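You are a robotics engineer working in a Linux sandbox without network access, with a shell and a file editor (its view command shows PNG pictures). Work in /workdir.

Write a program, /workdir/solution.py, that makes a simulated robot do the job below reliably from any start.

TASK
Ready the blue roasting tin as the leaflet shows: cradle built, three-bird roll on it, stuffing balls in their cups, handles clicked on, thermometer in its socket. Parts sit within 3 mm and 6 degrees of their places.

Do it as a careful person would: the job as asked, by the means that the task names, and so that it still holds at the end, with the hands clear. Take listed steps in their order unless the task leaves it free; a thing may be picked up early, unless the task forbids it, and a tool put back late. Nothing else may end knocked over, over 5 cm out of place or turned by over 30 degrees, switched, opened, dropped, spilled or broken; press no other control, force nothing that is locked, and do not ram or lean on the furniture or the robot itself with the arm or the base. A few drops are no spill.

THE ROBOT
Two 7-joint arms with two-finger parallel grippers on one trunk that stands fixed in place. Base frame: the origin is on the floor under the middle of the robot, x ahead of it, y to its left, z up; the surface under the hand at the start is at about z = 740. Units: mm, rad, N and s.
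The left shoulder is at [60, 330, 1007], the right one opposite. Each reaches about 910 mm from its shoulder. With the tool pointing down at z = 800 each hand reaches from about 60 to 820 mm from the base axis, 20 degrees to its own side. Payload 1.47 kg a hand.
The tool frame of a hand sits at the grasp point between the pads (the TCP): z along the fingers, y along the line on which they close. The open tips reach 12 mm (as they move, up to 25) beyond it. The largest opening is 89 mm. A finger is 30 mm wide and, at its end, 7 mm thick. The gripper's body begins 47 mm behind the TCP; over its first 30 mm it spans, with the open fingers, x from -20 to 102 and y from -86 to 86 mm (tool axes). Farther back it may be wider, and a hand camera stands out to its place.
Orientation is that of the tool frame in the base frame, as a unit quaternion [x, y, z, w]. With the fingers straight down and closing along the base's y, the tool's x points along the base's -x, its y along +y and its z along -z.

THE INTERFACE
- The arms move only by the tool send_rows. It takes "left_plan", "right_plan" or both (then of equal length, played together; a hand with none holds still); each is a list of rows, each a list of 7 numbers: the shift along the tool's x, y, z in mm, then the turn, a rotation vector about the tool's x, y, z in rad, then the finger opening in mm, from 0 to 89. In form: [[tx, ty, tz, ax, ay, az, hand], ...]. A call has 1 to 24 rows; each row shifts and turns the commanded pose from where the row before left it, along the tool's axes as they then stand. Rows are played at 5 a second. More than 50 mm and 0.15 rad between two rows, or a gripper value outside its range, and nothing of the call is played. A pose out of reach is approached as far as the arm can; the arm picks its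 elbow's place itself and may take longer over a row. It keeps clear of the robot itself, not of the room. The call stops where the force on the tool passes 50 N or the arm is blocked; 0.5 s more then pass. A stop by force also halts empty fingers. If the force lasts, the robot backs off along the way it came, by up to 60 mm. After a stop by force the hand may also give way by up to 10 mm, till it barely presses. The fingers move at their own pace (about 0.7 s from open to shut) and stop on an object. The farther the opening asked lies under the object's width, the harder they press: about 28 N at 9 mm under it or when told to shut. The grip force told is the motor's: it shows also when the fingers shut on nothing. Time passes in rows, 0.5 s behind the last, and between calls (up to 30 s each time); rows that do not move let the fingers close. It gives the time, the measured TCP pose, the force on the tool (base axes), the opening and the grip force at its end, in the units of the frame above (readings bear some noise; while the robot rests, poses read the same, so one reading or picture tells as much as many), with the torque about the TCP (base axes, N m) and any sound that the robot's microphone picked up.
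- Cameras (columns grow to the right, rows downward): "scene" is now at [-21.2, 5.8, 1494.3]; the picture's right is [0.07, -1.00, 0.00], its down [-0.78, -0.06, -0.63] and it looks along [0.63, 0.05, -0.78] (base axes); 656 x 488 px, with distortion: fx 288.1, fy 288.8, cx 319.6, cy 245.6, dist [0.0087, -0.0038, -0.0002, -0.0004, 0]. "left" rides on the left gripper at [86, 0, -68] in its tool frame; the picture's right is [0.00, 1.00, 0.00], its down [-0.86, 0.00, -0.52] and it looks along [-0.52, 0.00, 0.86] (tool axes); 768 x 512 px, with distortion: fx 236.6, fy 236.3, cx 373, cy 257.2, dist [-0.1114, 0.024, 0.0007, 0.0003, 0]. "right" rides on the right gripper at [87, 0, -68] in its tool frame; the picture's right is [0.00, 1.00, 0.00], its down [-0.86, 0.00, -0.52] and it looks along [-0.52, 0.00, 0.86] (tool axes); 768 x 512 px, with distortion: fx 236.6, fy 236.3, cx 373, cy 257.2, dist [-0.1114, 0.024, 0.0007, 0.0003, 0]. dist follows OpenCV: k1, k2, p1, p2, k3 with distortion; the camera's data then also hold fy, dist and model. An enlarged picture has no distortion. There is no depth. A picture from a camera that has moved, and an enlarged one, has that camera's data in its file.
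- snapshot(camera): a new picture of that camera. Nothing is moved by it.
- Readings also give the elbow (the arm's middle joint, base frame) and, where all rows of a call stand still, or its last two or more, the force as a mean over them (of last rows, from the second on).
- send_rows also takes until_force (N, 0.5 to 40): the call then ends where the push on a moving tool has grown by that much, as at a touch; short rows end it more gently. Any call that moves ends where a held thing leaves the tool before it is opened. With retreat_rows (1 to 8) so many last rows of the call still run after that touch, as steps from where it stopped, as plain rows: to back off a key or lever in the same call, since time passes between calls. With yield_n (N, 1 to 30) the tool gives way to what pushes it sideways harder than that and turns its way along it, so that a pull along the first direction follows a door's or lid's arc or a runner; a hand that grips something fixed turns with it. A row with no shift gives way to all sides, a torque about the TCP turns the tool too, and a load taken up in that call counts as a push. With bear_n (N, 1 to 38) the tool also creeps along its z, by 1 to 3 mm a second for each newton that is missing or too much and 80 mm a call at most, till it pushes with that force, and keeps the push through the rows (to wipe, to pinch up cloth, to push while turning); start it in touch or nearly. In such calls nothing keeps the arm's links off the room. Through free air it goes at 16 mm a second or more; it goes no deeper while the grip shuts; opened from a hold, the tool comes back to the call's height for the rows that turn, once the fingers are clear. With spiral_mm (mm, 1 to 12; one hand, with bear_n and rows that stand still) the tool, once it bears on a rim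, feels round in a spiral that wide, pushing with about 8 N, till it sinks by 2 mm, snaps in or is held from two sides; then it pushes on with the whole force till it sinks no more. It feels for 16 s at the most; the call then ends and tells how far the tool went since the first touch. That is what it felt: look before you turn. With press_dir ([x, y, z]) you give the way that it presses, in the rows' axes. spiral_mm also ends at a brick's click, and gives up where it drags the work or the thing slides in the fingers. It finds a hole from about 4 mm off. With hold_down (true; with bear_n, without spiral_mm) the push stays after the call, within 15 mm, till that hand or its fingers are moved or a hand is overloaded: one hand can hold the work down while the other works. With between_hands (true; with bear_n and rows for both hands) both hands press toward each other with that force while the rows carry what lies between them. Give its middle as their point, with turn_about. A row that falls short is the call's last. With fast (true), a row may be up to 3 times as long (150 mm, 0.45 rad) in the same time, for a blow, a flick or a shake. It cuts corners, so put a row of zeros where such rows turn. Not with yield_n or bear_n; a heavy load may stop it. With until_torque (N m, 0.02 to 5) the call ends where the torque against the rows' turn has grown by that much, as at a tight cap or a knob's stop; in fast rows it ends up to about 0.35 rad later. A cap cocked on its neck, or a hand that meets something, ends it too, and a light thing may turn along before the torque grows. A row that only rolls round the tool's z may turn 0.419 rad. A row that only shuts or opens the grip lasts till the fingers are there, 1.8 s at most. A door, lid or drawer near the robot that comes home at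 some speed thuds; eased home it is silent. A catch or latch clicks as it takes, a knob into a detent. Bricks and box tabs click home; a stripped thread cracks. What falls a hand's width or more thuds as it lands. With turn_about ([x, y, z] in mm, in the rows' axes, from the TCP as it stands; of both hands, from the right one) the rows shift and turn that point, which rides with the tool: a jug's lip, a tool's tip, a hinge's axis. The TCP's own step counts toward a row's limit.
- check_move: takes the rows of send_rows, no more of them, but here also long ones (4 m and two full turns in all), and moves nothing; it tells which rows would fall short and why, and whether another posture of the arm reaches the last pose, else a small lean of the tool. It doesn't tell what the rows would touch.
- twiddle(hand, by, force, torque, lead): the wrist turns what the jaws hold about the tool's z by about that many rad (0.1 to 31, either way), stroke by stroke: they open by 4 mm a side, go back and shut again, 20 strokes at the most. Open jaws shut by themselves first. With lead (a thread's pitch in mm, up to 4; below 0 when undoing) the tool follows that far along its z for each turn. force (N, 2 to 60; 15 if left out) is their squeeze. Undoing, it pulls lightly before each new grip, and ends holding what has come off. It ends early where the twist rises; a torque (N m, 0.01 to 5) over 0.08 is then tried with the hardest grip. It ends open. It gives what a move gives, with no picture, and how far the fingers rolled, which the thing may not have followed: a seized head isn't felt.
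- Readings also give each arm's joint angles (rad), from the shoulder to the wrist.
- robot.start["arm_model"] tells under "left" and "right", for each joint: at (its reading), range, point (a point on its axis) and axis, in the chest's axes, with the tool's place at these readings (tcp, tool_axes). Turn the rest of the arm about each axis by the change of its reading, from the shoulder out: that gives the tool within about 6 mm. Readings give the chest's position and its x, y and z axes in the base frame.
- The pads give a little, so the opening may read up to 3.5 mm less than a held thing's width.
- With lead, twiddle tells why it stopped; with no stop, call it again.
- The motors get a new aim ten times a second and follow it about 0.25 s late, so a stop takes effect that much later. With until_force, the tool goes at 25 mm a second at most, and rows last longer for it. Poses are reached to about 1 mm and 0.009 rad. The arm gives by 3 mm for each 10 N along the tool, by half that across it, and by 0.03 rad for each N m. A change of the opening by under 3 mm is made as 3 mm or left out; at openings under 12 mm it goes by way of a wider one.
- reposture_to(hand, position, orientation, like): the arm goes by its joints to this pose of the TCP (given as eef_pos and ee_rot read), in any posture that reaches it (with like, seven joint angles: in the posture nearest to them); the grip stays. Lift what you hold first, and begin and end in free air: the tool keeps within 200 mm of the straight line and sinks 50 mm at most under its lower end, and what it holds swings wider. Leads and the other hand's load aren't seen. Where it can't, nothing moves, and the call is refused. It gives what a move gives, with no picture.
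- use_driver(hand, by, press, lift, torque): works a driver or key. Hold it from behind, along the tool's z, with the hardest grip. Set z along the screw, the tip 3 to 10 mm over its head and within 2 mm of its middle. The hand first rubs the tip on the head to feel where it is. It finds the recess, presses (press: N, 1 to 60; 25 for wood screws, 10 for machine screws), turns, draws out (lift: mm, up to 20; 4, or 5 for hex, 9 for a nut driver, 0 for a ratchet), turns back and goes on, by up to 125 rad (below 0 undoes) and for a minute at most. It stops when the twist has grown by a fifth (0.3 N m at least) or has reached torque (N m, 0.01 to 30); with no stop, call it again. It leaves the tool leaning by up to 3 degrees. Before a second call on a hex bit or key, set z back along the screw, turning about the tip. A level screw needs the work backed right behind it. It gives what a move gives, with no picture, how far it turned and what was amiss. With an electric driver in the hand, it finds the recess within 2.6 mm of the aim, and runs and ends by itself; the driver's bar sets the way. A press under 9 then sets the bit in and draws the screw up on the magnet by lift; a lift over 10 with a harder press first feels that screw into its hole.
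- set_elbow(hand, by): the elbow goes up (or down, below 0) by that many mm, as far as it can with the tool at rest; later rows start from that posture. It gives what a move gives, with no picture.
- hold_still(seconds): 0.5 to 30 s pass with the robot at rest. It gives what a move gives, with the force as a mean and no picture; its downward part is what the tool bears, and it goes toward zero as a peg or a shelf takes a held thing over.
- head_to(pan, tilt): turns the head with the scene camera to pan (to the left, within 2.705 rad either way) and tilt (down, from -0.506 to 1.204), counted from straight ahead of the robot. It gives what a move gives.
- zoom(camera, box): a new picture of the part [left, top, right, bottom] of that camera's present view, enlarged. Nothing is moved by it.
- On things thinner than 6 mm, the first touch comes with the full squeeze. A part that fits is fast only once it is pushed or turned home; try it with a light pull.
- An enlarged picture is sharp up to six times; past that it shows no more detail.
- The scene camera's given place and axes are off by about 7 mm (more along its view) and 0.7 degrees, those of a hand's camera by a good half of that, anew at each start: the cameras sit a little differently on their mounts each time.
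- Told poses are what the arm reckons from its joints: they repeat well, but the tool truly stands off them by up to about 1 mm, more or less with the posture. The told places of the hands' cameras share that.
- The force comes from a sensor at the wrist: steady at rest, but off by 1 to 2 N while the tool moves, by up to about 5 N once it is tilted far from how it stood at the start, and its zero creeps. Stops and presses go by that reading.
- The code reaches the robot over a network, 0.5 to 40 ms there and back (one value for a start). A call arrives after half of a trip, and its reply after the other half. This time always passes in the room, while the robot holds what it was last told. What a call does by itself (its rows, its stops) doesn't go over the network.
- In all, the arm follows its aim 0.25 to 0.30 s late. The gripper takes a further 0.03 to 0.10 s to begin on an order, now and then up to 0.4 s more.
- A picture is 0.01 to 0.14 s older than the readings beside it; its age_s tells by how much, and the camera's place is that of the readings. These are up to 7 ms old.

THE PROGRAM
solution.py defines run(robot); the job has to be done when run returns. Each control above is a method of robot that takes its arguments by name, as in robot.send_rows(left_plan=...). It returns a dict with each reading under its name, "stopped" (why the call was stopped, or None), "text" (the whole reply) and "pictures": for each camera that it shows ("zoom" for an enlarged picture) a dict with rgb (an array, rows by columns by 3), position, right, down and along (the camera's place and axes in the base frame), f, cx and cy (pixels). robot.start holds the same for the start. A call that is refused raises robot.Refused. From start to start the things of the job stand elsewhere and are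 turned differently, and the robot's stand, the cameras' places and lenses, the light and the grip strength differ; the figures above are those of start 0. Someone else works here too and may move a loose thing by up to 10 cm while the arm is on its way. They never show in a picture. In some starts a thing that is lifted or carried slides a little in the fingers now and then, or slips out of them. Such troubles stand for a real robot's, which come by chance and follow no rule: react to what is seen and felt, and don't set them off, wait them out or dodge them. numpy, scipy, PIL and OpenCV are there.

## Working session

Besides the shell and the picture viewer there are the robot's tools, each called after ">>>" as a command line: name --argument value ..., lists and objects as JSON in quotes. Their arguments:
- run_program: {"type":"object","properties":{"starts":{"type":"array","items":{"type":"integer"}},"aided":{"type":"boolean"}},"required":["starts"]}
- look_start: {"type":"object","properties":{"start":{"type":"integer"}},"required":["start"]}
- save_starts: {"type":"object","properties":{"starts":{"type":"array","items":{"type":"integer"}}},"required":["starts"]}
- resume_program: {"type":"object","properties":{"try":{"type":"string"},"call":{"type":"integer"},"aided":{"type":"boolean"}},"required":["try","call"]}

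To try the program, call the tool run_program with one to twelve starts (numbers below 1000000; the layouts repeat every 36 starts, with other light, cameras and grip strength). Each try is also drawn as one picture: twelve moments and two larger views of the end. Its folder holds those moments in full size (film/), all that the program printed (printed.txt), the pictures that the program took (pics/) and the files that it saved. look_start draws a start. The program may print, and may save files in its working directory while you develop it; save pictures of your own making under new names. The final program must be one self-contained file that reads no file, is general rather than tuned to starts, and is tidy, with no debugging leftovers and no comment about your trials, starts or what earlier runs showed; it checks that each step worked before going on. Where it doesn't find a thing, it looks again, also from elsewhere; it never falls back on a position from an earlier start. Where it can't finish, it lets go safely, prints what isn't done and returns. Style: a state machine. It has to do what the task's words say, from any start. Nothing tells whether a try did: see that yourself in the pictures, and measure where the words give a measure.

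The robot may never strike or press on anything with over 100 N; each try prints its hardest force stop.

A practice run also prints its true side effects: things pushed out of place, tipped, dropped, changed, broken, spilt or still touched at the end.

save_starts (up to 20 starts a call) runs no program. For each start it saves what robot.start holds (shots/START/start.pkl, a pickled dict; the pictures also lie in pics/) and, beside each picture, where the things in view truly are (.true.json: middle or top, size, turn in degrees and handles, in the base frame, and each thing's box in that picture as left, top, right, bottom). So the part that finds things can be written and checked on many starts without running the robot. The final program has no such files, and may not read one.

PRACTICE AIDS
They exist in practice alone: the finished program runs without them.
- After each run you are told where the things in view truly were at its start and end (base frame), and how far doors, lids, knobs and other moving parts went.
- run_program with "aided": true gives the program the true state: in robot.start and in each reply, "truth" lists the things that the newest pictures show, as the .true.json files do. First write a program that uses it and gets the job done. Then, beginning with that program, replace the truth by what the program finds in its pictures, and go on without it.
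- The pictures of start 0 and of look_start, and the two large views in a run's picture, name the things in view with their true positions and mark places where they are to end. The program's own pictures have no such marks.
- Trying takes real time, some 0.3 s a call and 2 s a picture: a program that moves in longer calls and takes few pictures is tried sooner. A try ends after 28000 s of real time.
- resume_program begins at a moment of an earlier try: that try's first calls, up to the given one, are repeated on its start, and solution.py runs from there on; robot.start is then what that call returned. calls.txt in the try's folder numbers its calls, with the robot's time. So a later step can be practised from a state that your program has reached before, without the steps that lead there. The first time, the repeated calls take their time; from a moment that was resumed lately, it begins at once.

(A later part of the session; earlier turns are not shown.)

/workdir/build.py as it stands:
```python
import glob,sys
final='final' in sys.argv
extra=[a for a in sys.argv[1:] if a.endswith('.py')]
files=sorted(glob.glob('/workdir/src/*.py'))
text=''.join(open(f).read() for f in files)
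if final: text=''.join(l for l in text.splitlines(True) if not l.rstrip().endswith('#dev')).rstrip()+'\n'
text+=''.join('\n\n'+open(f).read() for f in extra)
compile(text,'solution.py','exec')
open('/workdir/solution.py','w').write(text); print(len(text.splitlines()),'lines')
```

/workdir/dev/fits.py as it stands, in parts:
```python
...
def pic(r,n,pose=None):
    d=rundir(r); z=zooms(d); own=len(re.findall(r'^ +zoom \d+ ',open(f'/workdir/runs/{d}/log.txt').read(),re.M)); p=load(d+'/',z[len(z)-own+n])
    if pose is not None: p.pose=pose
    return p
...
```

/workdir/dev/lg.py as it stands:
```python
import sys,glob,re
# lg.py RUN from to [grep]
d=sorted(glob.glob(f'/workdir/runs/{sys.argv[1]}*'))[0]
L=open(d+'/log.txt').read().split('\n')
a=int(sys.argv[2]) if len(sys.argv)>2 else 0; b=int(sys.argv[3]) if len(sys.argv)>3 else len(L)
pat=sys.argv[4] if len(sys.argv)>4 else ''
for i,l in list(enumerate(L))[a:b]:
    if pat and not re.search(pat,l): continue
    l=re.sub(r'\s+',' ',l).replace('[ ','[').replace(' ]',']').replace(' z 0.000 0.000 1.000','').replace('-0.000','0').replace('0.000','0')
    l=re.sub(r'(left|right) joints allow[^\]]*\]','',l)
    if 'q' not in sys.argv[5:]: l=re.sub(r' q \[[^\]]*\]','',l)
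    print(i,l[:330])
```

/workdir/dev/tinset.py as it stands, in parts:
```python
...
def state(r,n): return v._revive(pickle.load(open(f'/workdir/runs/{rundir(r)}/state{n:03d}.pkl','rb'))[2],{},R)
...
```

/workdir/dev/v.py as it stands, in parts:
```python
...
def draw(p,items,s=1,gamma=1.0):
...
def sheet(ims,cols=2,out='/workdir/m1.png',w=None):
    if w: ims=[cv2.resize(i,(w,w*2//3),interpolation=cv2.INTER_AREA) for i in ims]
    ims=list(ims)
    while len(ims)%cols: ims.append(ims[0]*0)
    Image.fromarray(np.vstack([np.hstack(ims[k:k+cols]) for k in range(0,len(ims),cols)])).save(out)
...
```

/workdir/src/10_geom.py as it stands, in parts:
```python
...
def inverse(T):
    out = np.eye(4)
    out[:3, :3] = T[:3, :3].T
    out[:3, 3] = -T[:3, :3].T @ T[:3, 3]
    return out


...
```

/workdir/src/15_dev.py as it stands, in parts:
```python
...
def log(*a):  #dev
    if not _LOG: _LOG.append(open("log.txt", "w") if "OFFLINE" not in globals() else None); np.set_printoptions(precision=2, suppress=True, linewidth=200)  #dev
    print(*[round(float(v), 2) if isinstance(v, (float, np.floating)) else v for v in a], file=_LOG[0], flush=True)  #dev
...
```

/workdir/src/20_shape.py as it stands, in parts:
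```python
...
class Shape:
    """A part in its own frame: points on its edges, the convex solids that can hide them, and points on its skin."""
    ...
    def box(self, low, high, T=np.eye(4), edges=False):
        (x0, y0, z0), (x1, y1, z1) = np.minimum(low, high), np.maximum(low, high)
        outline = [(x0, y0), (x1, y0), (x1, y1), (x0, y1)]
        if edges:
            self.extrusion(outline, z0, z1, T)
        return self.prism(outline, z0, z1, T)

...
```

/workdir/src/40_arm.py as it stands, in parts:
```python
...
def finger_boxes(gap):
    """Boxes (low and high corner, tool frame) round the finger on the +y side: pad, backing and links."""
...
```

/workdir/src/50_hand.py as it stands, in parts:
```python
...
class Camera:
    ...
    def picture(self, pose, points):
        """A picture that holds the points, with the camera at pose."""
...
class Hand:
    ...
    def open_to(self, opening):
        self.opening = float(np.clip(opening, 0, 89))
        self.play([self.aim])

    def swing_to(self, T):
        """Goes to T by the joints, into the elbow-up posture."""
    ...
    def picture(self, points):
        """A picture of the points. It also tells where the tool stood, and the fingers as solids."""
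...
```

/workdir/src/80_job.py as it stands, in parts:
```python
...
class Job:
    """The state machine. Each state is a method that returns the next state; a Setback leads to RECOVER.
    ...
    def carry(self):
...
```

```bash
cd /workdir && python3 dev/lg.py 024_start1 139 158 | cut -c1-150; python3 dev/lg.py 024_start0 1040 1240 '^move|==|SETBACK|SLID|slid|in hand|seat h|fit|zoom|held| [lr] t' | cut -c1-170 | head -75
```

```text
139 == SEAT
140 checkpoint 2 call 52
141 play 3 {}
142  l t 103.5 [526.6 169.7 813.9] e [-0.08 -0.03 0.51 0.26 -0.02 -0.31] F [-0.2 0.3 -0.6] M [-0.05 -0.02 0.] gap 6.0 26.0 
143 play 15 {'until_force': 5}
144  l t 107.1 [526. 168.7 804.8] e [0.98 0.36 1.18 0.1 -0. -0.31] F [-0.2 0.1 -1.2] M [-0.01 -0.02 0.] gap 6.0 25.8 
145 entered at (0.0, 0.0)
146 play 7 {'until_force': 2.5}
147  l t 109.0 [527.4 173. 804.4] e [0.47 -0.15 1.55 0.1 -0. -0.31] F [0.1 0.2 -0.9] M [-0.03 0.01 0.] gap 6.0 26.3 
148 play 17 {'until_force': 6}
149  l t 113.0 [526.7 169.7 801.6] e [1.14 -0.12 0.87 -0.02 0. 0.01] F [0. 0. -0.8] M [0. 0. -0.01] gap 6.0 25.6 
150 tipped in [0.3 1.47 -0.] 13.62
151 play 18 {'until_force': 5}
152  l t 115.4 [526.9 169.7 796.8] e [1.06 -0.32 -11.33 -0.02 0. 0.01] F [-0.3 0.2 0.4] M [-0.04 -0.04 0.01] gap 6.0 25.8 stopped in row 10 (left hand
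153 seat height 8.82 error [0.39 0.33]
154 SETBACK the frame doesn't go down into its place
155 == RECOVER
156 checkpoint 3 call 57
157 play 9 {'until_force': 15}
1049 == CARRY
1051  r t 585.4 [479.9 -280. 939.8] e [219.9 -170. 230.2 0. -0.23 -0.] F [1.1 -0.8 0.] M [0.13 0.15 0.02] gap 29.2 3.9 
1053  r t 590.3 [753.6 -44. 829.7] e [-0.59 0.19 -0.12 -0.13 0.06 0.05] F [0.6 -0.3 -0.1] M [0.04 0.09 0.04] gap 29.2 3.6 
1054  zoom 139 [91, 190, 506, 467]
1055  fit tin (665.0 60.0 739.5 yaw -89.4) moved [-0.02 0.11 -0.53 -0. -0.01 0.16] proof 0.67
1056 == SEAT
1059  r t 592.2 [756.1 -42.7 797.7] e [2.57 -3.75 -10.25 -0.14 0.75 0.01] F [-3.9 -2.1 12.1] M [-0.13 0. -0.02] gap 29.2 3.5 
1061  r t 593.2 [756. -42.7 797.7] e [1.57 -1.07 -0.61 0.01 0.77 -0.02] F [-2. -1. 11.9] M [-0.11 -0.07 -0.03] gap 29.2 3.1 
1063  r t 594.1 [755.6 -43.1 797.5] e [1.72 -0.84 0.06 0.26 0.75 -0.26] F [3.9 1.5 9.5] M [0.02 -0.11 0.1] gap 28.8 3.1 
1065  r t 595.1 [755.3 -43.2 797.4] e [1.62 -0.76 0.29 0.05 0.61 -0.19] F [4.4 1.9 9.1] M [0.03 -0.15 0.12] gap 28.8 3.4 
1067  r t 596.0 [754.4 -43.5 797.4] e [0.79 -0.51 0.18 0.05 0.52 -0.17] F [4.7 1.7 9.8] M [0. -0.13 0.14] gap 28.8 3.3 
1069  r t 597.2 [754.5 -43.4 797.6] e [2.61 -5.87 -19.42 0.05 0.72 -0.42] F [0.4 0. 1.] M [0.07 0.02 0.04] gap 29.2 3.4 stopped in row 3 (right hand): the force on the to
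1070 seat height 17.93 error [0.19 0.3]
1071 SETBACK the ball doesn't go down into its place
1072 == RECOVER
1075  r t 599.6 [754.3 -44.2 836.8] e [0.53 0.39 0.56 0.03 0.26 -0.13] F [0.9 -0.4 0.2] M [0.05 0.14 0.05] gap 29.2 3.1 
1076 == SURVEY
1078  r t 604.5 [480.2 -281.2 937.8] e [0.2 1.2 2.2 0.23 0.57 0.11] F [0.9 -0.3 0.] M [0.05 0.13 0.01] gap 29.2 3.9 
1079  r t 606.1 [259.5 -450. 1170.] e [-220.29 169.22 -231.68 0.09 0.27 0.1] F [1. -0.3 -0.4] M [0.05 0.16 0.] gap 29.2 3.3 
1080  zoom 140 [362, 257, 567, 409]
1081  zoom 141 [201, 249, 398, 396]
1082  zoom 142 [46, 235, 254, 389]
1083  zoom 143 [368, 175, 500, 274]
1084  zoom 144 [251, 171, 376, 264]
1085  zoom 145 [127, 156, 275, 266]
1097 == CARRY
1099  r t 610.2 [480.2 -279.7 940.1] e [220.2 -170.3 229.9 0.11 -0.11 -0.] F [1.3 -0.5 0.2] M [0.08 0.18 0.01] gap 29.2 3.5 
1101  r t 613.4 [498.4 -43. 825.3] e [0.03 -0.11 0.42 -0.2 0.02 -0.2] F [0.8 -0.3 -0.3] M [0.06 0.12 0.04] gap 29.2 4.2 
1102 == SEAT
1105  r t 615.0 [498. -43.2 782.4] e [-0.41 -0.17 0.3 -0.2 0.02 -0.2] F [0.6 -0.5 0.] M [0.08 0.09 0.03] gap 29.2 3.3 
1107  r t 616.0 [499.4 -43.4 782.5] e [0.4 0.48 0.08 -0.2 0.02 -0.2] F [0.8 -0.5 -0.2] M [0.07 0.12 0.05] gap 29.2 3.9 
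1109  r t 616.9 [498. -43.4 782.4] e [-0.25 0.31 0.18 -0.2 0.02 -0.2] F [0.8 -0.2 -0.2] M [0.04 0.11 0.04] gap 29.2 4.2 
1111  r t 617.9 [498.1 -43.4 782.4] e [-0.55 0.3 0.16 -0.2 0.02 -0.2] F [0.8 -0.3 0.] M [0.04 0.12 0.04] gap 29.2 3.5 
1113  r t 618.8 [499.3 -43.4 782.1] e [0.14 0.95 0.35 -0.2 0.02 -0.2] F [0.7 -0.6 -0.2] M [0.09 0.09 0.04] gap 29.2 3.7 
1115  r t 621.7 [499.2 -43.4 776.7] e [0.34 -0.17 -3.59 -0.2 0.02 -0.2] F [0.8 -0.2 0.4] M [0.04 0.11 0.03] gap 29.2 3.6 stopped in row 12 (right hand): the force on the 
1116 seat height 1.03 error [0.74 -0.19]
1117 == RELEASE
1120  r t 622.7 [499.2 -43.4 776.7] e [0.09 0.74 -0.19 -0.2 0.02 -0.2] F [0.4 -0.3 0.4] M [0.03 0.06 0.03] gap 36.8 0.0 
1122  r t 624.2 [501.3 -49.7 800.6] e [0.45 0.85 0.01 -0.2 0.03 -0.09] F [1. -0.3 0.] M [0.05 0.15 0.05] gap 36.8 0.1 
1124  r t 626.0 [504.2 -61.4 844.1] e [0.18 0.79 -0.13 -0.2 0.03 -0.09] F [0.8 -0.2 0.] M [0.04 0.12 0.04] gap 36.8 0.1 
1125 == CHOOSE
1127 move right ball (499.0 -43.6 777.0 yaw 30.2 z -0.069 0.255 -0.964) -> (754.0 -43.8 779.9 yaw 0.5 z 0.065 0.259 -0.964) True
1128 == AIM
1130  r t 628.4 [444.4 -97.4 839.6] e [0.41 1.11 -0.36 -0.08 0.16 0.04] F [0.9 -0.2 0.3] M [0.03 0.13 0.05] gap 42.0 0.1 
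1131  zoom 146 [223, 62, 487, 238]
1133  r t 630.2 [504.5 -62.4 844.] e [0.1 1.22 0.17 -0.05 0.04 -0.06] F [0.9 -0.6 0.3] M [0.08 0.13 0.04] gap 42.0 0.1 
1134  zoom 147 [252, 188, 468, 333]
1135  fit ball (494.7 -41.9 756.6 yaw 30.2 z -0.003 0.003 1.000) moved [-0.28 -1.71 0.26 0. 0. 0.] proof 1.0
1136 == GRASP
1138  r t 632.3 [502. -53.3 807.8] e [0.2 0.07 0.29 -0.05 0.04 -0.06] F [0.7 -0.3 0.3] M [0.03 0.11 0.03] gap 42.0 0.1 
1139  zoom 148 [249, 215, 475, 366]
1140  fit ball (494.3 -41.8 756.6 yaw 30.2 z -0.003 0.003 1.000) moved [-0.3 0.2 0. 0. 0. 0.] proof 1.0
1142  r t 635.1 [500.2 -44.7 777.] e [0.78 -0.1 0.31 -0.05 0.04 -0.06] F [0.7 -0.4 0.4] M [0.04 0.09 0.03] gap 42.0 0.1 
1144  r t 636.1 [500.1 -44.7 777.1] e [0.7 -0.18 0.22 -0.05 0.04 -0.06] F [0.5 -0.4 0.5] M [0.04 0.08 0.03] gap 29.2 3.0 
1145 held [-0.7 0.18 -0.22 0.05 -0.04 0.06]
1146 == LIFT
1148  r t 637.8 [499.4 -45.6 827.4] e [-0.33 0.14 -0.25 -0.05 0.04 -0.06] F [1. -0.7 0.1] M [0.1 0.15 0.04] gap 29.2 2.9 
1149 == CARRY
1152  r t 643.3 [755.4 -44.1 829.8] e [0.68 0.38 -0.09 -0.02 0.29 -0.04] F [0.5 -0.5 0.] M [0.07 0.08 0.04] gap 29.2 2.7 
1153  zoom 149 [93, 193, 505, 467]
1154  fit tin (664.5 60.6 739.6 yaw -89.8 z 0 0 1.000) moved [-0.62 -0.39 -0.4 0.01 -0.02 -0.29] proof 0.64
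1155 == SEAT
1158  r t 645.2 [756.5 -43.7 797.8] e [2.83 -2.75 -10.51 -0.13 0.83 -0.21] F [-5.1 -2.5 13.3] M [-0.18 0.1 -0.03] gap 29.2 2.6 
1160  r t 646.1 [756.4 -43.7 797.6] e [1.79 -0.12 -0.64 0.04 0.87 -0.17] F [-1.9 -1.8 12.] M [-0.16 0.06 0.] gap 29.2 2.4 
1162  r t 647.1 [756.2 -43.9 797.6] e [2.3 0.19 -0.28 0.14 0.75 -0.24] F [3.4 -0.2 10.2] M [-0.11 -0.11 0.05] gap 28.8 2.3 
1164  r t 648.0 [755.2 -44.1 797.6] e [1.39 0.47 -0.19 0.1 0.51 -0.17] F [4.9 0.2 9.8] M [-0.09 -0.12 0.11] gap 28.8 1.8 
1166  r t 649.0 [755. -44.1 797.5] e [1.33 0.69 -0.09 -0.02 0.53 -0.06] F [5.5 -0.7 9.9] M [-0.08 -0.14 0.1] gap 28.8 2.4 
1168  r t 650.2 [754.9 -43.9 797.7] e [2.55 -4.99 -19.67 -0.14 0.75 -0.09] F [0.4 -0.4 1.5] M [0.06 0.08 0.04] gap 29.2 2.8 stopped in row 3 (right hand): the force on th
1169 seat height 17.93 error [0.46 -0.24]
1170 SETBACK the ball doesn't go down into its place
1171 == RECOVER
1174  r t 652.6 [755.1 -44. 838.1] e [1.04 0.21 -0.6 0.02 0.42 -0.05] F [0.9 -0.1 -0.2] M [0.03 0.13 0.04] gap 29.2 2.9 
1175 == SURVEY
1177  r t 657.5 [480.2 -281. 937.3] e [0.2 1. 2.7 0. 0.46 -0.23] F [1. -0.6 0.] M [0.09 0.16 0.01] gap 29.2 2.3 
1178  r t 659.1 [259.9 -450.3 1170.] e [-220.23 169.65 -231.76 0.11 0.23 0.] F [0.9 0. 0.1] M [0.01 0.14 0.02] gap 29.2 2.4 
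```

```bash
cd /workdir && python3 dev/lg.py 024_start0 780 1050 '^move|SETBACK|placed|seat h|fit ball|found|in view' | cut -c1-170 | head -60; python3 dev/fits.py 024_start0 700 2 139x 144x
```

```text
798 seat height -2.17 error [-0.53 0.74]
814 placed roll [-3.65 0.33 -0.11 -0. -1.73 -0.26]
815 SETBACK the roll doesn't sit right
831  in view tin (665.3 60.2 740.0 yaw -89.7) 0.67
832  in view ball (620.7 -169.3 759.3 yaw 0.0) 0.8
833  in view ball (604.4 -284.4 759.3 yaw 0.0) 0.78
834  in view ball (510.5 -315.6 755.3 yaw 0.0) 0.76
835  in view ball (457.3 -189.9 755.3 yaw 0.0) 0.74
836  in view ball (587.5 -341.2 759.3 yaw 0.0) 0.73
837  in view ball (849.1 -223.9 755.3 yaw 0.0) 0.72
838  in view ball (437.8 -274.6 755.3 yaw 0.0) 0.71
839  in view ball (474.0 -70.2 755.3 yaw 0.0) 0.69
840  in view handle (500.9 419.2 747.5 yaw 15.7) 0.84
841  in view handle (587.3 365.5 747.5 yaw 2.3) 0.85
842  in view thermometer (828.0 98.3 759.4 yaw 90.0 z -0.001 1.000 0) 0.48
843  in view roll (665.6 63.8 803.3 yaw -90.0 z 0 0.030 1.000) 0.67
846 move left roll (665.6 64.2 817.0 yaw -90.0 z 0 -0.030 -1.000) -> (665.3 60.2 817.1 yaw -89.7 z 0 0 -1.000) True
904 seat height -0.01 error [-0.17 -0.68]
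920 placed roll [0.36 1.3 -0.81 -0. 1.05 0.12]
923 move left ball (475.9 -63.1 773.9 yaw -105.0 z -0.045 -0.168 -0.985) -> (743.3 26.8 777.9 yaw 0.3 z 0.174 0.001 -0.985) True
931  fit ball (471.2 -70.7 755.9 yaw 0.0) moved [-2.82 -0.49 0.59 0. 0. 0.] proof 1.0
936  fit ball (471.0 -70.3 755.9 yaw 0.0) moved [-0.19 0.37 0. 0. 0. 0.] proof 1.0
959 seat height 0.69 error [0.12 0.04]
972  fit ball (751.5 27.4 759.3 yaw -89.7) moved [-0.58 1.19 -0.01 0. 0. 0.] proof 0.98
973 placed ball [-0.58 1.19 -0.01 0. 0. 0.]
976 move right ball (623.3 -174.8 779.9 yaw 0.0 z 0.067 0.259 -0.964) -> (753.2 -44.6 779.9 yaw 0.3 z 0.066 0.259 -0.964) True
988  fit ball (621.3 -170.3 760.3 yaw 0.0) moved [0.64 -0.99 1.03 0. 0. 0.] proof 1.0
993  fit ball (621.2 -170.1 760.3 yaw 0.0) moved [-0.15 0.19 0. 0. 0. 0.] proof 1.0
1022 seat height 18.03 error [-0.29 -0.02]
1023 SETBACK the ball doesn't go down into its place
1039  in view tin (664.9 60.0 740.0 yaw -89.6) 0.68
1040  in view ball (604.4 -284.4 759.3 yaw 0.0) 0.78
1041  in view ball (510.5 -315.6 755.3 yaw 0.0) 0.76
1042  in view ball (457.3 -189.9 755.3 yaw 0.0) 0.74
1043  in view ball (587.5 -341.2 759.3 yaw 0.0) 0.73
1044  in view ball (849.1 -223.9 755.3 yaw 0.0) 0.73
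1045  in view ball (437.8 -274.6 755.3 yaw 0.0) 0.72
1046  in view handle (500.9 419.2 747.5 yaw 15.7) 0.84
1047  in view handle (587.3 365.5 747.5 yaw 2.3) 0.85
1048  in view thermometer (828.0 98.3 759.4 yaw 90.0 z -0.001 1.000 0) 0.48
```

View /workdir/m1.png

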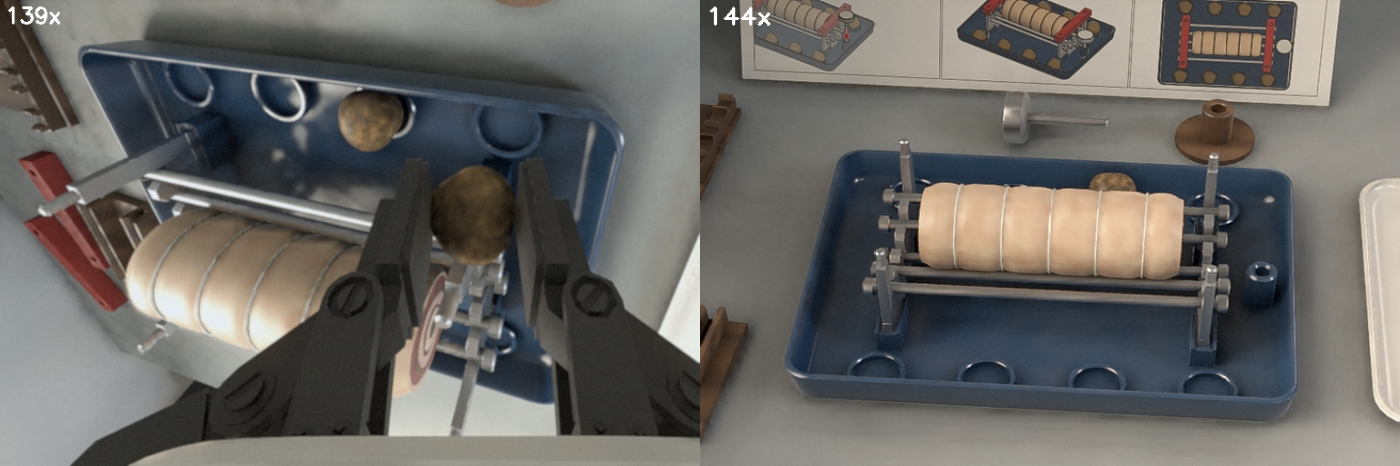

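```bash
cd /workdir && cat dev/errs.py | cut -c1-260; grep -h "^mount" runs/024*/log.txt | cut -c1-200
```

```text
import sys; sys.path.insert(0,'/workdir/dev')
from tinset import *
def errs(r):
    L=open(f'/workdir/runs/{rundir(r)}/log.txt').read().split('\n'); F=fits(r); k=-1; st=''; rel=None; out=[]
    for l in L:
        if l.startswith('== '): st=l[3:]
        if l.startswith('checkpoint') and st=='RELEASE': rel=int(l.split()[1])
        if l.startswith('  fit '): k+=1
        if l.startswith('placed') and st=='CHECK' and k<len(F):
            job=state(r,rel); h=job.hands[0]; w=job.world; T=F[k][3]; tin=F[k-1][3]
            pred=h.pose@w.held.pose; nom=w.tin.pose@job.move.place.pose; nom2=tin@job.move.place.pose
            yaw=tool_angles(h.pose)[0]; R=turn(Z,yaw)[:3,:3].T
            out.append((h.name[0],w.held.kind.name,yaw,np.linalg.norm(tool_angles(h.pose)[1]),R@(pred-nom)[:3,3],R@(T-pred)[:3,3],R@(nom-nom2)[:3,3],R@(T-nom2)[:3,3]))
    return out
if __name__=='__main__':
  for r in sys.argv[1:]:
    print(r)
    for h,n,yaw,lean,a,b,c,d in errs(r):
        if n in('frame','handle'): continue
        print(' %s %-5s y%4.0f l%2.0f exec %4.1f %4.1f %4.1f | after %4.1f %4.1f %4.1f | tin %4.1f %4.1f | total %4.1f %4.1f'%(h,n[:5],yaw,lean,*a,*b,*c[:2],*d[:2]))
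mount left [ 2.31 -3.86 11.85 -0.5   0.11 -0.07] (664.9 59.7 739.2 yaw -89.8 z 0.001 0.000 1.000) [np.float64(0.7869811582675936), np.float64(0.7333440684091134), np.float64(0.7756210067400571), np.fl
mount right [ 0.78 -0.56  4.17  0.09  0.21 -0.01] (665.5 60.2 739.1 yaw -89.8 z -0.002 0.002 1.000) [np.float64(0.8263401212961557), np.float64(0.7175964863483532), np.float64(0.7224075146180731), np.
mount scene [ 2.5   1.72  7.86  0.49  0.8  -0.39]
mount left [-2.6  -4.29  3.81  0.1  -0.32 -0.05] (433.6 188.4 739.6 yaw -11.7 z 0.002 -0.000 1.000) [np.float64(0.7021179664148912), np.float64(0.6906202728535475), np.float64(0.6970012714377233), np.
mount right [-2.42  2.71 -6.49  0.1   0.05 -0.03] (433.1 189.4 739.1 yaw -11.0 z -0.000 -0.000 1.000) [np.float64(0.7751157446447102), np.float64(0.763045207092621), np.float64(0.7653593487300819), np
mount scene [ 2.79 -2.7  10.08  0.42 -0.63 -0.81]
mount left [-1.47 -3.3   3.27  0.36  0.19 -0.36] (522.7 84.8 740.1 yaw -169.0 z -0.002 -0.000 1.000) [np.float64(0.7431153023121043), np.float64(0.7564644134051047), np.float64(0.7490365894834501), np
mount right [-1.48  1.66  2.85  0.11  0.44 -0.42] (521.1 84.2 739.0 yaw -169.3 z -0.002 0.002 1.000) [np.float64(0.7888749124554716), np.float64(0.8347505783295138), np.float64(0.7975626206508063), np
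mount scene [-0.88  5.33 -0.19  0.32 -0.26 -0.97]
mount left [ 2.24 -4.32 -4.16  0.09 -0.43  0.55] (565.2 61.6 739.5 yaw -90.7 z -0.001 -0.002 1.000) [np.float64(0.7719498020426226), np.float64(0.7668897555493418), np.float64(0.8060062062510346), np.
mount right [ 0.75  2.77  5.78 -0.11 -0.57  0.45] (564.1 59.9 739.6 yaw -90.4 z 0.001 -0.002 1.000) [np.float64(0.7435969159193969), np.float64(0.8006358449780245), np.float64(0.7471591809171634), np.
mount scene [  0.36  11.98 -11.24   0.17   1.1    0.4 ]
mount left [-0.67 -2.26  5.17 -0.22  0.1  -0.3 ] (565.5 60.1 739.5 yaw 90.5 z 0.002 -0.001 1.000) [np.float64(0.6871458953843923), np.float64(0.6716467124919584), np.float64(0.6606668224503457), np.fl
mount right [-4.14  2.65  1.   -0.3   0.24 -0.3 ] (564.2 59.3 739.8 yaw 90.5 z 0.001 -0.001 1.000) [np.float64(0.7049036153604996), np.float64(0.7758500990491145), np.float64(0.7793357417224478), np.f
mount scene [-2.15  9.71 -0.14 -0.1  -0.56  0.17]
mount left [-0.48 -0.55  3.1  -0.33 -0.44  0.04] (565.4 59.6 740.5 yaw -90.1 z -0.002 -0.003 1.000) [np.float64(0.672138946802681), np.float64(0.702599375399029), np.float64(0.6835784123680128), np.fl
mount left [-1.27 -0.4   3.17 -0.25 -0.22 -0.11] (565.4 59.5 740.3 yaw -89.9 z -0.002 -0.002 1.000) [np.float64(0.6739590598521938), np.float64(0.6981396428855915), np.float64(0.6739027827056588), np.
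mount right [ 4.59 -0.04 -7.8  -0.03  0.29  0.24] (564.0 60.4 739.8 yaw -90.2 z 0.000 -0.001 1.000) [np.float64(0.7603388697321519), np.float64(0.7859990219135532), np.float64(0.7698989179308643), np.
mount scene [ 1.33  1.09 -0.45 -0.41 -0.06 -0.23]
mount left [ 2.56 -4.03 -1.26 -0.01  0.07  0.15] (564.2 60.0 740.4 yaw -90.2 z -0.002 -0.001 1.000) [np.float64(0.7451070138655312), np.float64(0.74755082646843), np.float64(0.8140665066573904), np.fl
mount right [ 3.19 -2.24  1.3   0.14 -0.26  0.26] (565.3 60.5 739.1 yaw -90.2 z -0.001 0.000 1.000) [np.float64(0.7633331523396358), np.float64(0.8062730694101323), np.float64(0.7869955614403079), np.
mount scene [-0.89  1.67  2.26 -0.25  0.33 -0.19]
mount left [-2.25  5.46  7.25 -0.26 -0.06 -0.24] (616.0 110.1 740.1 yaw -89.8 z 0.002 0.000 1.000) [np.float64(0.7811945073346473), np.float64(0.7492060466780908), np.float64(0.7781842039911114), np.f
mount right [-2.07  1.78  1.84  0.24  0.08 -0.13] (613.8 108.3 739.4 yaw -89.8 z 0.000 -0.004 1.000) [np.float64(0.8879618948993927), np.float64(0.8692799881247101), np.float64(0.8287092164726094), np
mount scene [ 6.79 -2.85  5.2   0.07  0.63  0.11]
mount left [-2.63  0.63  1.54 -0.15  0.03 -0.53] (545.4 175.3 739.4 yaw -1.0 z -0.001 -0.001 1.000) [np.float64(0.7145717519362687), np.float64(0.7153510098638673), np.float64(0.7069430564867573), np.
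mount right [ 4.17 -0.55  1.4  -0.19  0.16 -0.47] (547.2 174.7 739.4 yaw -1.4 z -0.002 0.000 1.000) [np.float64(0.7302166571889381), np.float64(0.7798356916342972), np.float64(0.7630791229884699), np.
mount scene [  5.33 -10.54  -4.69  -0.35  -0.35  -0.48]
mount left [-1.71 -0.5  -5.97  0.61  0.25  0.4 ] (613.2 60.4 740.5 yaw -90.4 z -0.000 -0.000 1.000) [np.float64(0.7885261766330613), np.float64(0.7873827989787957), np.float64(0.8129787601474525), np.
mount right [-2.9  -0.85 -1.38  0.35  0.22 -0.38] (615.3 61.1 739.8 yaw -89.8 z -0.000 0.002 1.000) [np.float64(0.7446347525134878), np.float64(0.7674428732662578), np.float64(0.7591100413939326), np.
mount scene [ 5.16 -1.14 -4.81 -0.59 -0.51  0.1 ]
mount left [-2.12  0.63  0.    0.19  0.15 -0.11] (489.1 60.2 740.2 yaw 99.5 z -0.003 -0.001 1.000) [np.float64(0.8148252752950533), np.float64(0.8036399492635626), np.float64(0.8377034512735376), np.f
mount right [ 3.09  1.08 -2.28 -0.31  0.21  0.33] (486.9 59.6 739.8 yaw 98.8 z -0.003 -0.000 1.000) [np.float64(0.710889717871559), np.float64(0.733073390969407), np.float64(0.7202521057979987), np.fl
mount scene [2.45 7.53 0.41 0.66 0.4  0.37]
```

```bash
cd /workdir && for s in 2 7 12; do echo start $s; python3 dev/lg.py 024_start$s 0 3000 '^move . *[a-z]* rod|^move [a-z]* rol|placed rod|placed roll|placed frame' | cut -c1-150 | awk '/^[0-9]+ move/{h=$3} /placed/{print h, $0}'; grep "in hand" runs/024_start$s/log.txt | sed 's/[][]/ /g' | awk 'NR<=40{x+=$3;y+=$4;z+=$5;n++} END{print "in hand mean",x/n,y/n,z/n}'; done
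```

```text
start 2
 213 placed frame [0.48 -0.14 0.74 0.19 0.03 -0.12]
 291 placed frame [0.09 0.25 0.91 0.26 0.24 0.05]
left 380 placed rod [0.23 1.09 1.95 0. 0.32 0.03]
left 469 placed rod [0.08 0.7 1.83 -0. 0.06 -0.41]
left 545 placed rod [1.17 1.06 1.69 0. 0.3 -0.12]
left 621 placed rod [0.14 1.11 1.74 0. 0.05 -0.59]
left 699 placed rod [0.96 0.83 1.37 -0. 0.16 -0.2]
right 772 placed roll [0.07 0.48 -0.91 0. -0.37 -0.16]
right 1271 placed roll [-0.1 1.04 0.02 -0. 0.16 -0.1]
in hand mean -0.4835 -0.5825 0.17375
start 7
 179 placed frame [0.81 0.5 -0.3 -0.12 -0.55 0.58]
 263 placed frame [0.27 0.35 -0.54 -0.16 -0.33 0.53]
left 343 placed rod [-1.13 0.28 0.89 -0. 0.01 0.86]
left 422 placed rod [-2.48 0.71 1.21 -0. -0.31 0.48]
left 532 placed rod [1.06 1.08 0.8 0. -0.15 0.18]
left 611 placed rod [-2.63 0.47 0.69 0. -0.15 0.55]
left 712 placed rod [0.55 1.1 0.23 0. 0.19 0.28]
left 790 placed rod [-2.48 0.65 2.3 0. 1.4 0.59]
left 898 placed rod [0.51 0.6 1.7 0. 0.96 0.12]
left 968 placed rod [-2. 0.84 0.6 -0. -0.02 0.49]
left 1054 placed roll [1.87 -0.21 -0.09 0. 1.23 0.56]
in hand mean 1.57175 0.258 0.0895
start 12
 176 placed frame [0.48 2.05 0.62 0.18 0.01 -0.58]
 259 placed frame [0.16 0.53 0.57 0.15 -0.02 -0.45]
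left 329 placed rod [-1.02 1.33 1.42 0. 0.17 -0.33]
left 403 placed rod [-0.2 0.51 1.24 0. -0.05 -0.88]
left 485 placed rod [-1.84 0.58 1.34 0. -0.13 -0.84]
left 567 placed rod [-1.86 0.57 -0.18 -0. 0.33 -0.96]
left 649 placed rod [-1.06 -0.03 2.47 0. 1.48 -0.91]
right 729 placed roll [-1.35 0.48 -0.14 0. -1.19 -0.27]
right 1232 placed roll [-1.87 0.39 -0.47 0. -1.05 0.17]
in hand mean -1.33375 1.101 1.56275
```

```bash
cd /workdir && python3 dev/errs.py 024_start7 024_start12 024_start6 024_start10 2>&1 | cut -c1-120
```

```text
024_start7
 l rod   y  -1 l 1 exec -0.2 -0.6  1.2 | after -1.1  0.9 -0.3 | tin  0.5 -0.1 | total -0.7  0.2
 l rod   y  -1 l 1 exec  0.6 -0.1 -0.5 | after -3.2  0.8  1.7 | tin  0.5 -0.1 | total -2.1  0.6
 l rod   y  -1 l 0 exec  0.7  0.2  0.8 | after  0.3  0.9  0.0 | tin  0.4  0.1 | total  1.3  1.1
 l rod   y  -1 l 0 exec  0.1 -0.5 -1.1 | after -2.7  1.0  1.8 | tin  0.1  0.0 | total -2.6  0.5
 l rod   y  -1 l 0 exec  0.2 -0.1  0.8 | after  0.3  1.3 -0.6 | tin -0.0 -0.1 | total  0.5  1.0
 l rod   y  -1 l 0 exec -0.2 -0.6  0.6 | after -2.5  1.3  1.7 | tin  0.6 -0.3 | total -2.0  0.5
 l rod   y  -2 l 0 exec  0.0 -0.3  2.0 | after  0.4  1.0 -0.3 | tin  0.3 -0.2 | total  0.7  0.4
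 l rod   y  -1 l 0 exec  0.2 -0.2 -0.4 | after -2.0  1.1  1.0 | tin -0.4 -0.1 | total -2.3  0.8
 l roll  y  -1 l 3 exec  0.6 -0.0 -1.3 | after  1.3 -0.1  1.2 | tin  0.1 -0.1 | total  2.0 -0.3
 l ball  y -91 l 0 exec  0.3  0.4  0.5 | after -0.9 -1.4 -0.3 | tin -1.7  0.7 | total -2.3 -0.3
 l ball  y -91 l 0 exec  0.2  0.6 -0.4 | after -0.1 -0.2 -0.1 | tin -0.8 -1.3 | total -0.7 -0.9
 l ball  y -91 l 0 exec -0.2  0.5 -0.4 | after -0.8 -0.1  0.2 | tin  0.2  0.9 | total -0.9  1.2
 l ball  y  89 l 0 exec  0.6 -0.3  2.0 | after  1.0  0.4 -1.6 | tin  1.0  1.0 | total  2.6  1.1
 l ball  y -91 l 0 exec  0.9  0.6  0.8 | after -1.7  0.3 -0.9 | tin  2.0  0.8 | total  1.1  1.6
 l ball  y -91 l16 exec -1.1  0.1  0.4 | after -0.3  0.4  0.1 | tin  0.5 -1.6 | total -0.9 -1.1
 r ball  y  89 l16 exec -0.1  0.3  0.1 | after -1.0 -2.0 -0.2 | tin -0.5 -0.6 | total -1.6 -2.4
024_start12
 l rod   y -90 l 1 exec  0.2  0.4  1.2 | after -1.2  0.8  0.2 | tin -0.1  0.2 | total -1.1  1.4
 l rod   y -91 l 0 exec  0.2 -0.3 -0.1 | after -0.4  0.7  1.4 | tin  0.1  0.1 | total -0.1  0.6
 l rod   y -91 l 0 exec  0.1  0.1  0.8 | after -1.9  0.5  0.6 | tin -0.4 -0.1 | total -2.1  0.5
 l rod   y -91 l 0 exec -0.4 -0.2 -0.0 | after -1.6  0.7 -0.1 | tin  0.2  0.1 | total -1.7  0.6
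 l rod   y -91 l 0 exec  0.1 -0.6  0.5 | after -0.9  0.6  2.0 | tin -1.0 -0.2 | total -1.8 -0.2
 r roll  y  90 l 0 exec  1.0 -0.3 -2.3 | after  0.4 -0.2  2.2 | tin -0.2  0.3 | total  1.2 -0.2
 r ball  y  -0 l 0 exec  0.3  0.1  0.9 | after -0.1 -1.7 -1.0 | tin -0.2  0.2 | total  0.1 -1.4
 r ball  y  -0 l 0 exec  0.7 -0.2  2.1 | after -0.9 -0.8 -1.6 | tin  0.1 -0.4 | total -0.1 -1.4
 r ball  y  -0 l 7 exec  0.1  0.0 -0.5 | after  0.2 -1.7  0.5 | tin  1.3  0.2 | total  1.5 -1.5
 l ball  y   7 l 0 exec  0.3  0.1  1.1 | after  0.4 -0.7 -1.2 | tin  1.3 -0.4 | total  2.0 -1.0
 l ball  y  -1 l 0 exec -0.1 -0.6  2.1 | after  0.0 -0.9 -1.4 | tin -1.7  1.4 | total -1.8 -0.1
 r ball  y   8 l 0 exec -0.2 -0.2  1.2 | after  1.0 -1.4 -0.6 | tin -1.1  0.5 | total -0.3 -1.1
 r ball  y  -0 l 0 exec  0.1  0.5  0.9 | after -0.3 -1.5  0.1 | tin  0.2  0.3 | total -0.1 -0.6
 r ball  y  -0 l 0 exec -0.1  0.2  1.3 | after -1.1 -2.2 -0.8 | tin  0.3  0.5 | total -0.9 -1.4
024_start6
 l rod   y -90 l 0 exec  0.1  0.3  3.5 | after -1.3  1.6 -3.5 | tin  0.1  0.1 | total -1.1  1.9
 l rod   y -90 l 5 exec  0.3  0.0  3.0 | after -0.3  2.2 -3.7 | tin  0.1 -0.1 | total  0.1  2.1
 l rod   y -90 l 0 exec  0.6  0.2  1.3 | after -0.4  1.6 -1.1 | tin  0.0 -0.0 | total  0.2  1.8
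 l rod   y -90 l 5 exec -0.4  0.1  2.6 | after -1.8  0.9 -1.5 | tin  0.3 -0.0 | total -1.9  0.9
 l rod   y -90 l 1 exec  0.4 -0.0 -0.1 | after  0.5  1.5  0.7 | tin  0.1 -0.0 | total  1.1  1.4
 r roll  y  90 l 5 exec  0.6  0.9 -1.1 | after  0.5 -1.7  1.2 | tin  0.2  0.2 | total  1.2 -0.6
 r ball  y  -8 l 8 exec  0.0  0.3  1.6 | after  0.2 -1.9 -1.2 | tin  0.3 -0.2 | total  0.5 -1.8
 l ball  y   0 l 0 exec  0.4  0.6  1.1 | after  0.4 -0.1 -0.5 | tin  0.3 -0.1 | total  1.1  0.4
 l ball  y   0 l 0 exec -0.1  0.5 -0.8 | after  0.8  0.1  0.6 | tin  0.1  0.5 | total  0.8  1.0
 l ball  y   0 l 0 exec  0.0 -0.0  0.8 | after  0.6 -0.3 -0.7 | tin -0.4  0.6 | total  0.2  0.3
 l ball  y   1 l 0 exec  0.2  0.2  2.6 | after  0.4  0.4 -1.3 | tin  0.2 -1.1 | total  0.9 -0.5
 r ball  y   0 l10 exec -0.8 -0.2 -3.4 | after  0.4 -0.6  2.6 | tin -0.3 -0.3 | total -0.6 -1.1
 r ball  y   0 l 7 exec -0.1  0.0  1.0 | after -0.4 -1.1 -0.8 | tin -0.4 -0.1 | total -0.9 -1.1
 r ball  y   0 l16 exec  0.4  1.0  3.8 | after  0.2 -3.3 -3.7 | tin -0.7 -0.2 | total -0.1 -2.6
 l ball  y   0 l 0 exec  0.4  0.5 -0.4 | after  0.3 -0.3  1.5 | tin -0.4 -0.3 | total  0.3 -0.0
024_start10
 l rod   y  11 l 1 exec  0.3 -0.2  2.0 | after  0.8  0.2 -0.3 | tin  0.4 -0.1 | total  1.5 -0.0
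 l rod   y  11 l 1 exec  0.5 -0.6  1.0 | after  1.4  0.1  0.2 | tin  0.2  0.1 | total  2.1 -0.5
 l rod   y  11 l 0 exec  0.5 -0.6  1.9 | after  1.3  0.0 -0.4 | tin -0.1 -0.2 | total  1.7 -0.8
 l rod   y  11 l 0 exec  0.5 -0.0  1.2 | after  0.9  0.1  0.3 | tin  0.3 -0.3 | total  1.8 -0.2
 l rod   y  11 l 0 exec  0.5 -0.3  0.3 | after  0.3  0.0  1.1 | tin -0.2  0.0 | total  0.6 -0.3
 r roll  y  11 l 0 exec -0.6  0.4 -0.7 | after -1.3 -0.4 -2.5 | tin  0.2  0.3 | total -1.7  0.4
 r roll  y  10 l 3 exec  0.5  0.5 -0.2 | after  2.2 -0.5 -1.9 | tin  0.0  0.1 | total  2.8  0.1
 r roll  y  10 l 0 exec -0.1  0.8 -2.7 | after  0.2 -0.8 -0.2 | tin  0.1 -0.1 | total  0.2 -0.1
 r ball  y 100 l 0 exec  0.2 -0.5  0.2 | after -0.5  1.0 -0.1 | tin -0.1 -0.4 | total -0.5  0.1
 r ball  y 101 l 0 exec  0.3  0.3  0.8 | after -0.4 -0.2 -0.5 | tin -0.3 -0.2 | total -0.4 -0.0
 l ball  y -79 l 0 exec -0.5 -0.1  1.3 | after -0.3  2.4 -0.9 | tin -1.0 -1.2 | total -1.8  1.2
 r ball  y 100 l 0 exec -0.4  0.2 -0.4 | after -0.1  1.1  0.4 | tin -0.7 -0.8 | total -1.3  0.5
 r ball  y 101 l 0 exec  0.5 -0.2  1.8 | after -0.4  1.1 -1.6 | tin  0.2 -0.1 | total  0.4  0.8
 r ball  y 101 l 0 exec  0.2  0.3 -0.4 | after -0.4  0.6 -0.1 | tin -0.6 -0.3 | total -0.8  0.6
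 r ball  y 101 l 0 exec  0.4  0.7 -0.0 | after  0.3  1.4 -0.4 | tin  1.1  0.3 | total  1.7  2.3
 r ball  y 100 l15 exec -0.0 -0.5  0.3 | after -2.0  0.4  0.1 | tin  0.4  0.4 | total -1.7  0.3
 l therm y-179 l52 exec  0.4  0.2  0.0 | after -1.4 -2.1  0.5 | tin  1.1  0.9 | total  0.1 -0.9
 l ball  y -79 l 9 exec  0.2  0.3  2.1 | after -0.6  1.6 -1.4 | tin -0.5 -1.1 | total -0.9  0.8
```

```bash
cd /workdir && cat > dev/x_fing.py <<'EOF'
def run(robot):
    job = Job(robot)
    for hand in job.hands:
        hand.swing_to(hand.rest)
    for hand in job.hands:
        hand.swing_to(hand.gate)
        for gap in (89, 50, 20):
            hand.open_to(gap)
            p = hand.picture(carry(hand.pose, list(itertools.product((-15, 15), (-gap / 2 - 22, gap / 2 + 22), (-30, 28)))))
            log("fingers", hand.name, hand.gap, p.number)
        hand.open_to(89)
        hand.swing_to(hand.rest)
EOF
python3 build.py dev/x_fing.py
```

```text
2147 lines
```

>>> run_program --starts '[7]'

```text
start 7: the program ran to its end; ended at 23 s after 20 calls; force stops 0; side effects: none; picture: runs/025_start7/film.png
truly, at the start (base frame, mm): blue roasting tin middle [546.0, 175.0, 758.0], turned -2.0 degrees; cradle frame middle [548.0, 472.0, 791.0], turned -91.0 degrees; cradle frame middle [547.0, 424.0, 791.0], turned -91.0 degrees; cradle rod middle [655.0, 512.0, 759.0], turned -90.0 degrees; cradle rod middle [687.0, 512.0, 759.0], turned -90.0 degrees; cradle rod middle [719.0, 512.0, 759.0], turned -90.0 degrees; cradle rod middle [751.0, 512.0, 759.0], turned -90.0 degrees; cradle rod middle [783.0, 512.0, 759.0], turned -90.0 degrees; three-bird roll middle [679.0, -90.0, 772.0], turned -90.0 degrees; stuffing ball middle [776.0, 34.0, 755.0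], turned -5.0 degrees; stuffing ball middle [594.0, -65.0, 759.0], turned 101.0 degrees; stuffing ball middle [384.0, -97.0, 755.0], turned -47.0 degrees; stuffing ball middle [345.0, -158.0, 755.0], turned -84.0 degrees; stuffing ball middle [787.0, -64.0, 755.0], turned -175.0 degrees; stuffing ball middle [825.0, -150.0, 755.0], turned -67.0 degrees; stuffing ball middle [437.0, -36.0, 755.0], turned -128.0 degrees
truly, at the end (base frame, mm): blue roasting tin middle [546.0, 175.0, 758.0], turned -2.0 degrees; cradle frame middle [548.0, 472.0, 791.0], turned -91.0 degrees; cradle frame middle [547.0, 424.0, 791.0], turned -91.0 degrees; cradle rod middle [655.0, 512.0, 759.0], turned -90.0 degrees; cradle rod middle [687.0, 512.0, 759.0], turned -90.0 degrees; cradle rod middle [719.0, 512.0, 759.0], turned -90.0 degrees; cradle rod middle [751.0, 512.0, 759.0], turned -90.0 degrees; cradle rod middle [783.0, 512.0, 759.0], turned -90.0 degrees; three-bird roll middle [679.0, -90.0, 772.0], turned -90.0 degrees; stuffing ball middle [776.0, 34.0, 755.0], turned -5.0 degrees; stuffing ball middle [594.0, -65.0, 759.0], turned 101.0 degrees; stuffing ball middle [384.0, -97.0, 755.0], turned -47.0 degrees; stuffing ball middle [345.0, -158.0, 755.0], turned -84.0 degrees; stuffing ball middle [787.0, -64.0, 755.0], turned -175.0 degrees; stuffing ball middle [825.0, -150.0, 755.0], turned -67.0 degrees; stuffing ball middle [437.0, -36.0, 755.0], turned -128.0 degrees
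```

```bash
cd /workdir && grep "fingers\|zoom" runs/025_start7/log.txt; cat > /tmp/f1.py <<'EOF'
import sys; sys.path.insert(0,'/workdir/dev')
from tinset import *
job=state('024_start7',0); H={h.name:h for h in job.hands}
ims=[]
for l in open('/workdir/runs/025_start7/log.txt'):
    if l.startswith('fingers'):
        _,n,gap,k=l.split(); gap=float(gap); h=H[n]; p=pic('025_start7',int(k)); tool=p.told@inverse(h.camera_on_tool); p.pose=p.told@h.camera.mount
        s=Shape(1.5)
        for kk in (1,-1):
            lo,hi=finger_boxes(gap)[0]; s.box(lo*[1,kk,1],hi*[1,kk,1],edges=True)
        ims.append(draw(p,[(s,tool)],1.2,0.5))
sheet([ims[k] for k in (0,1,2,4)],2)
EOF
python3 /tmp/f1.py
```

```text
    zoom 0 [168, 218, 573, 488]
fingers left 88.8 0
    zoom 1 [223, 257, 518, 453]
fingers left 50.1 1
    zoom 2 [257, 281, 483, 431]
fingers left 20.0 2
    zoom 3 [166, 214, 579, 488]
fingers right 88.8 3
    zoom 4 [222, 253, 523, 453]
fingers right 50.1 4
    zoom 5 [258, 278, 487, 430]
fingers right 20.0 5
```

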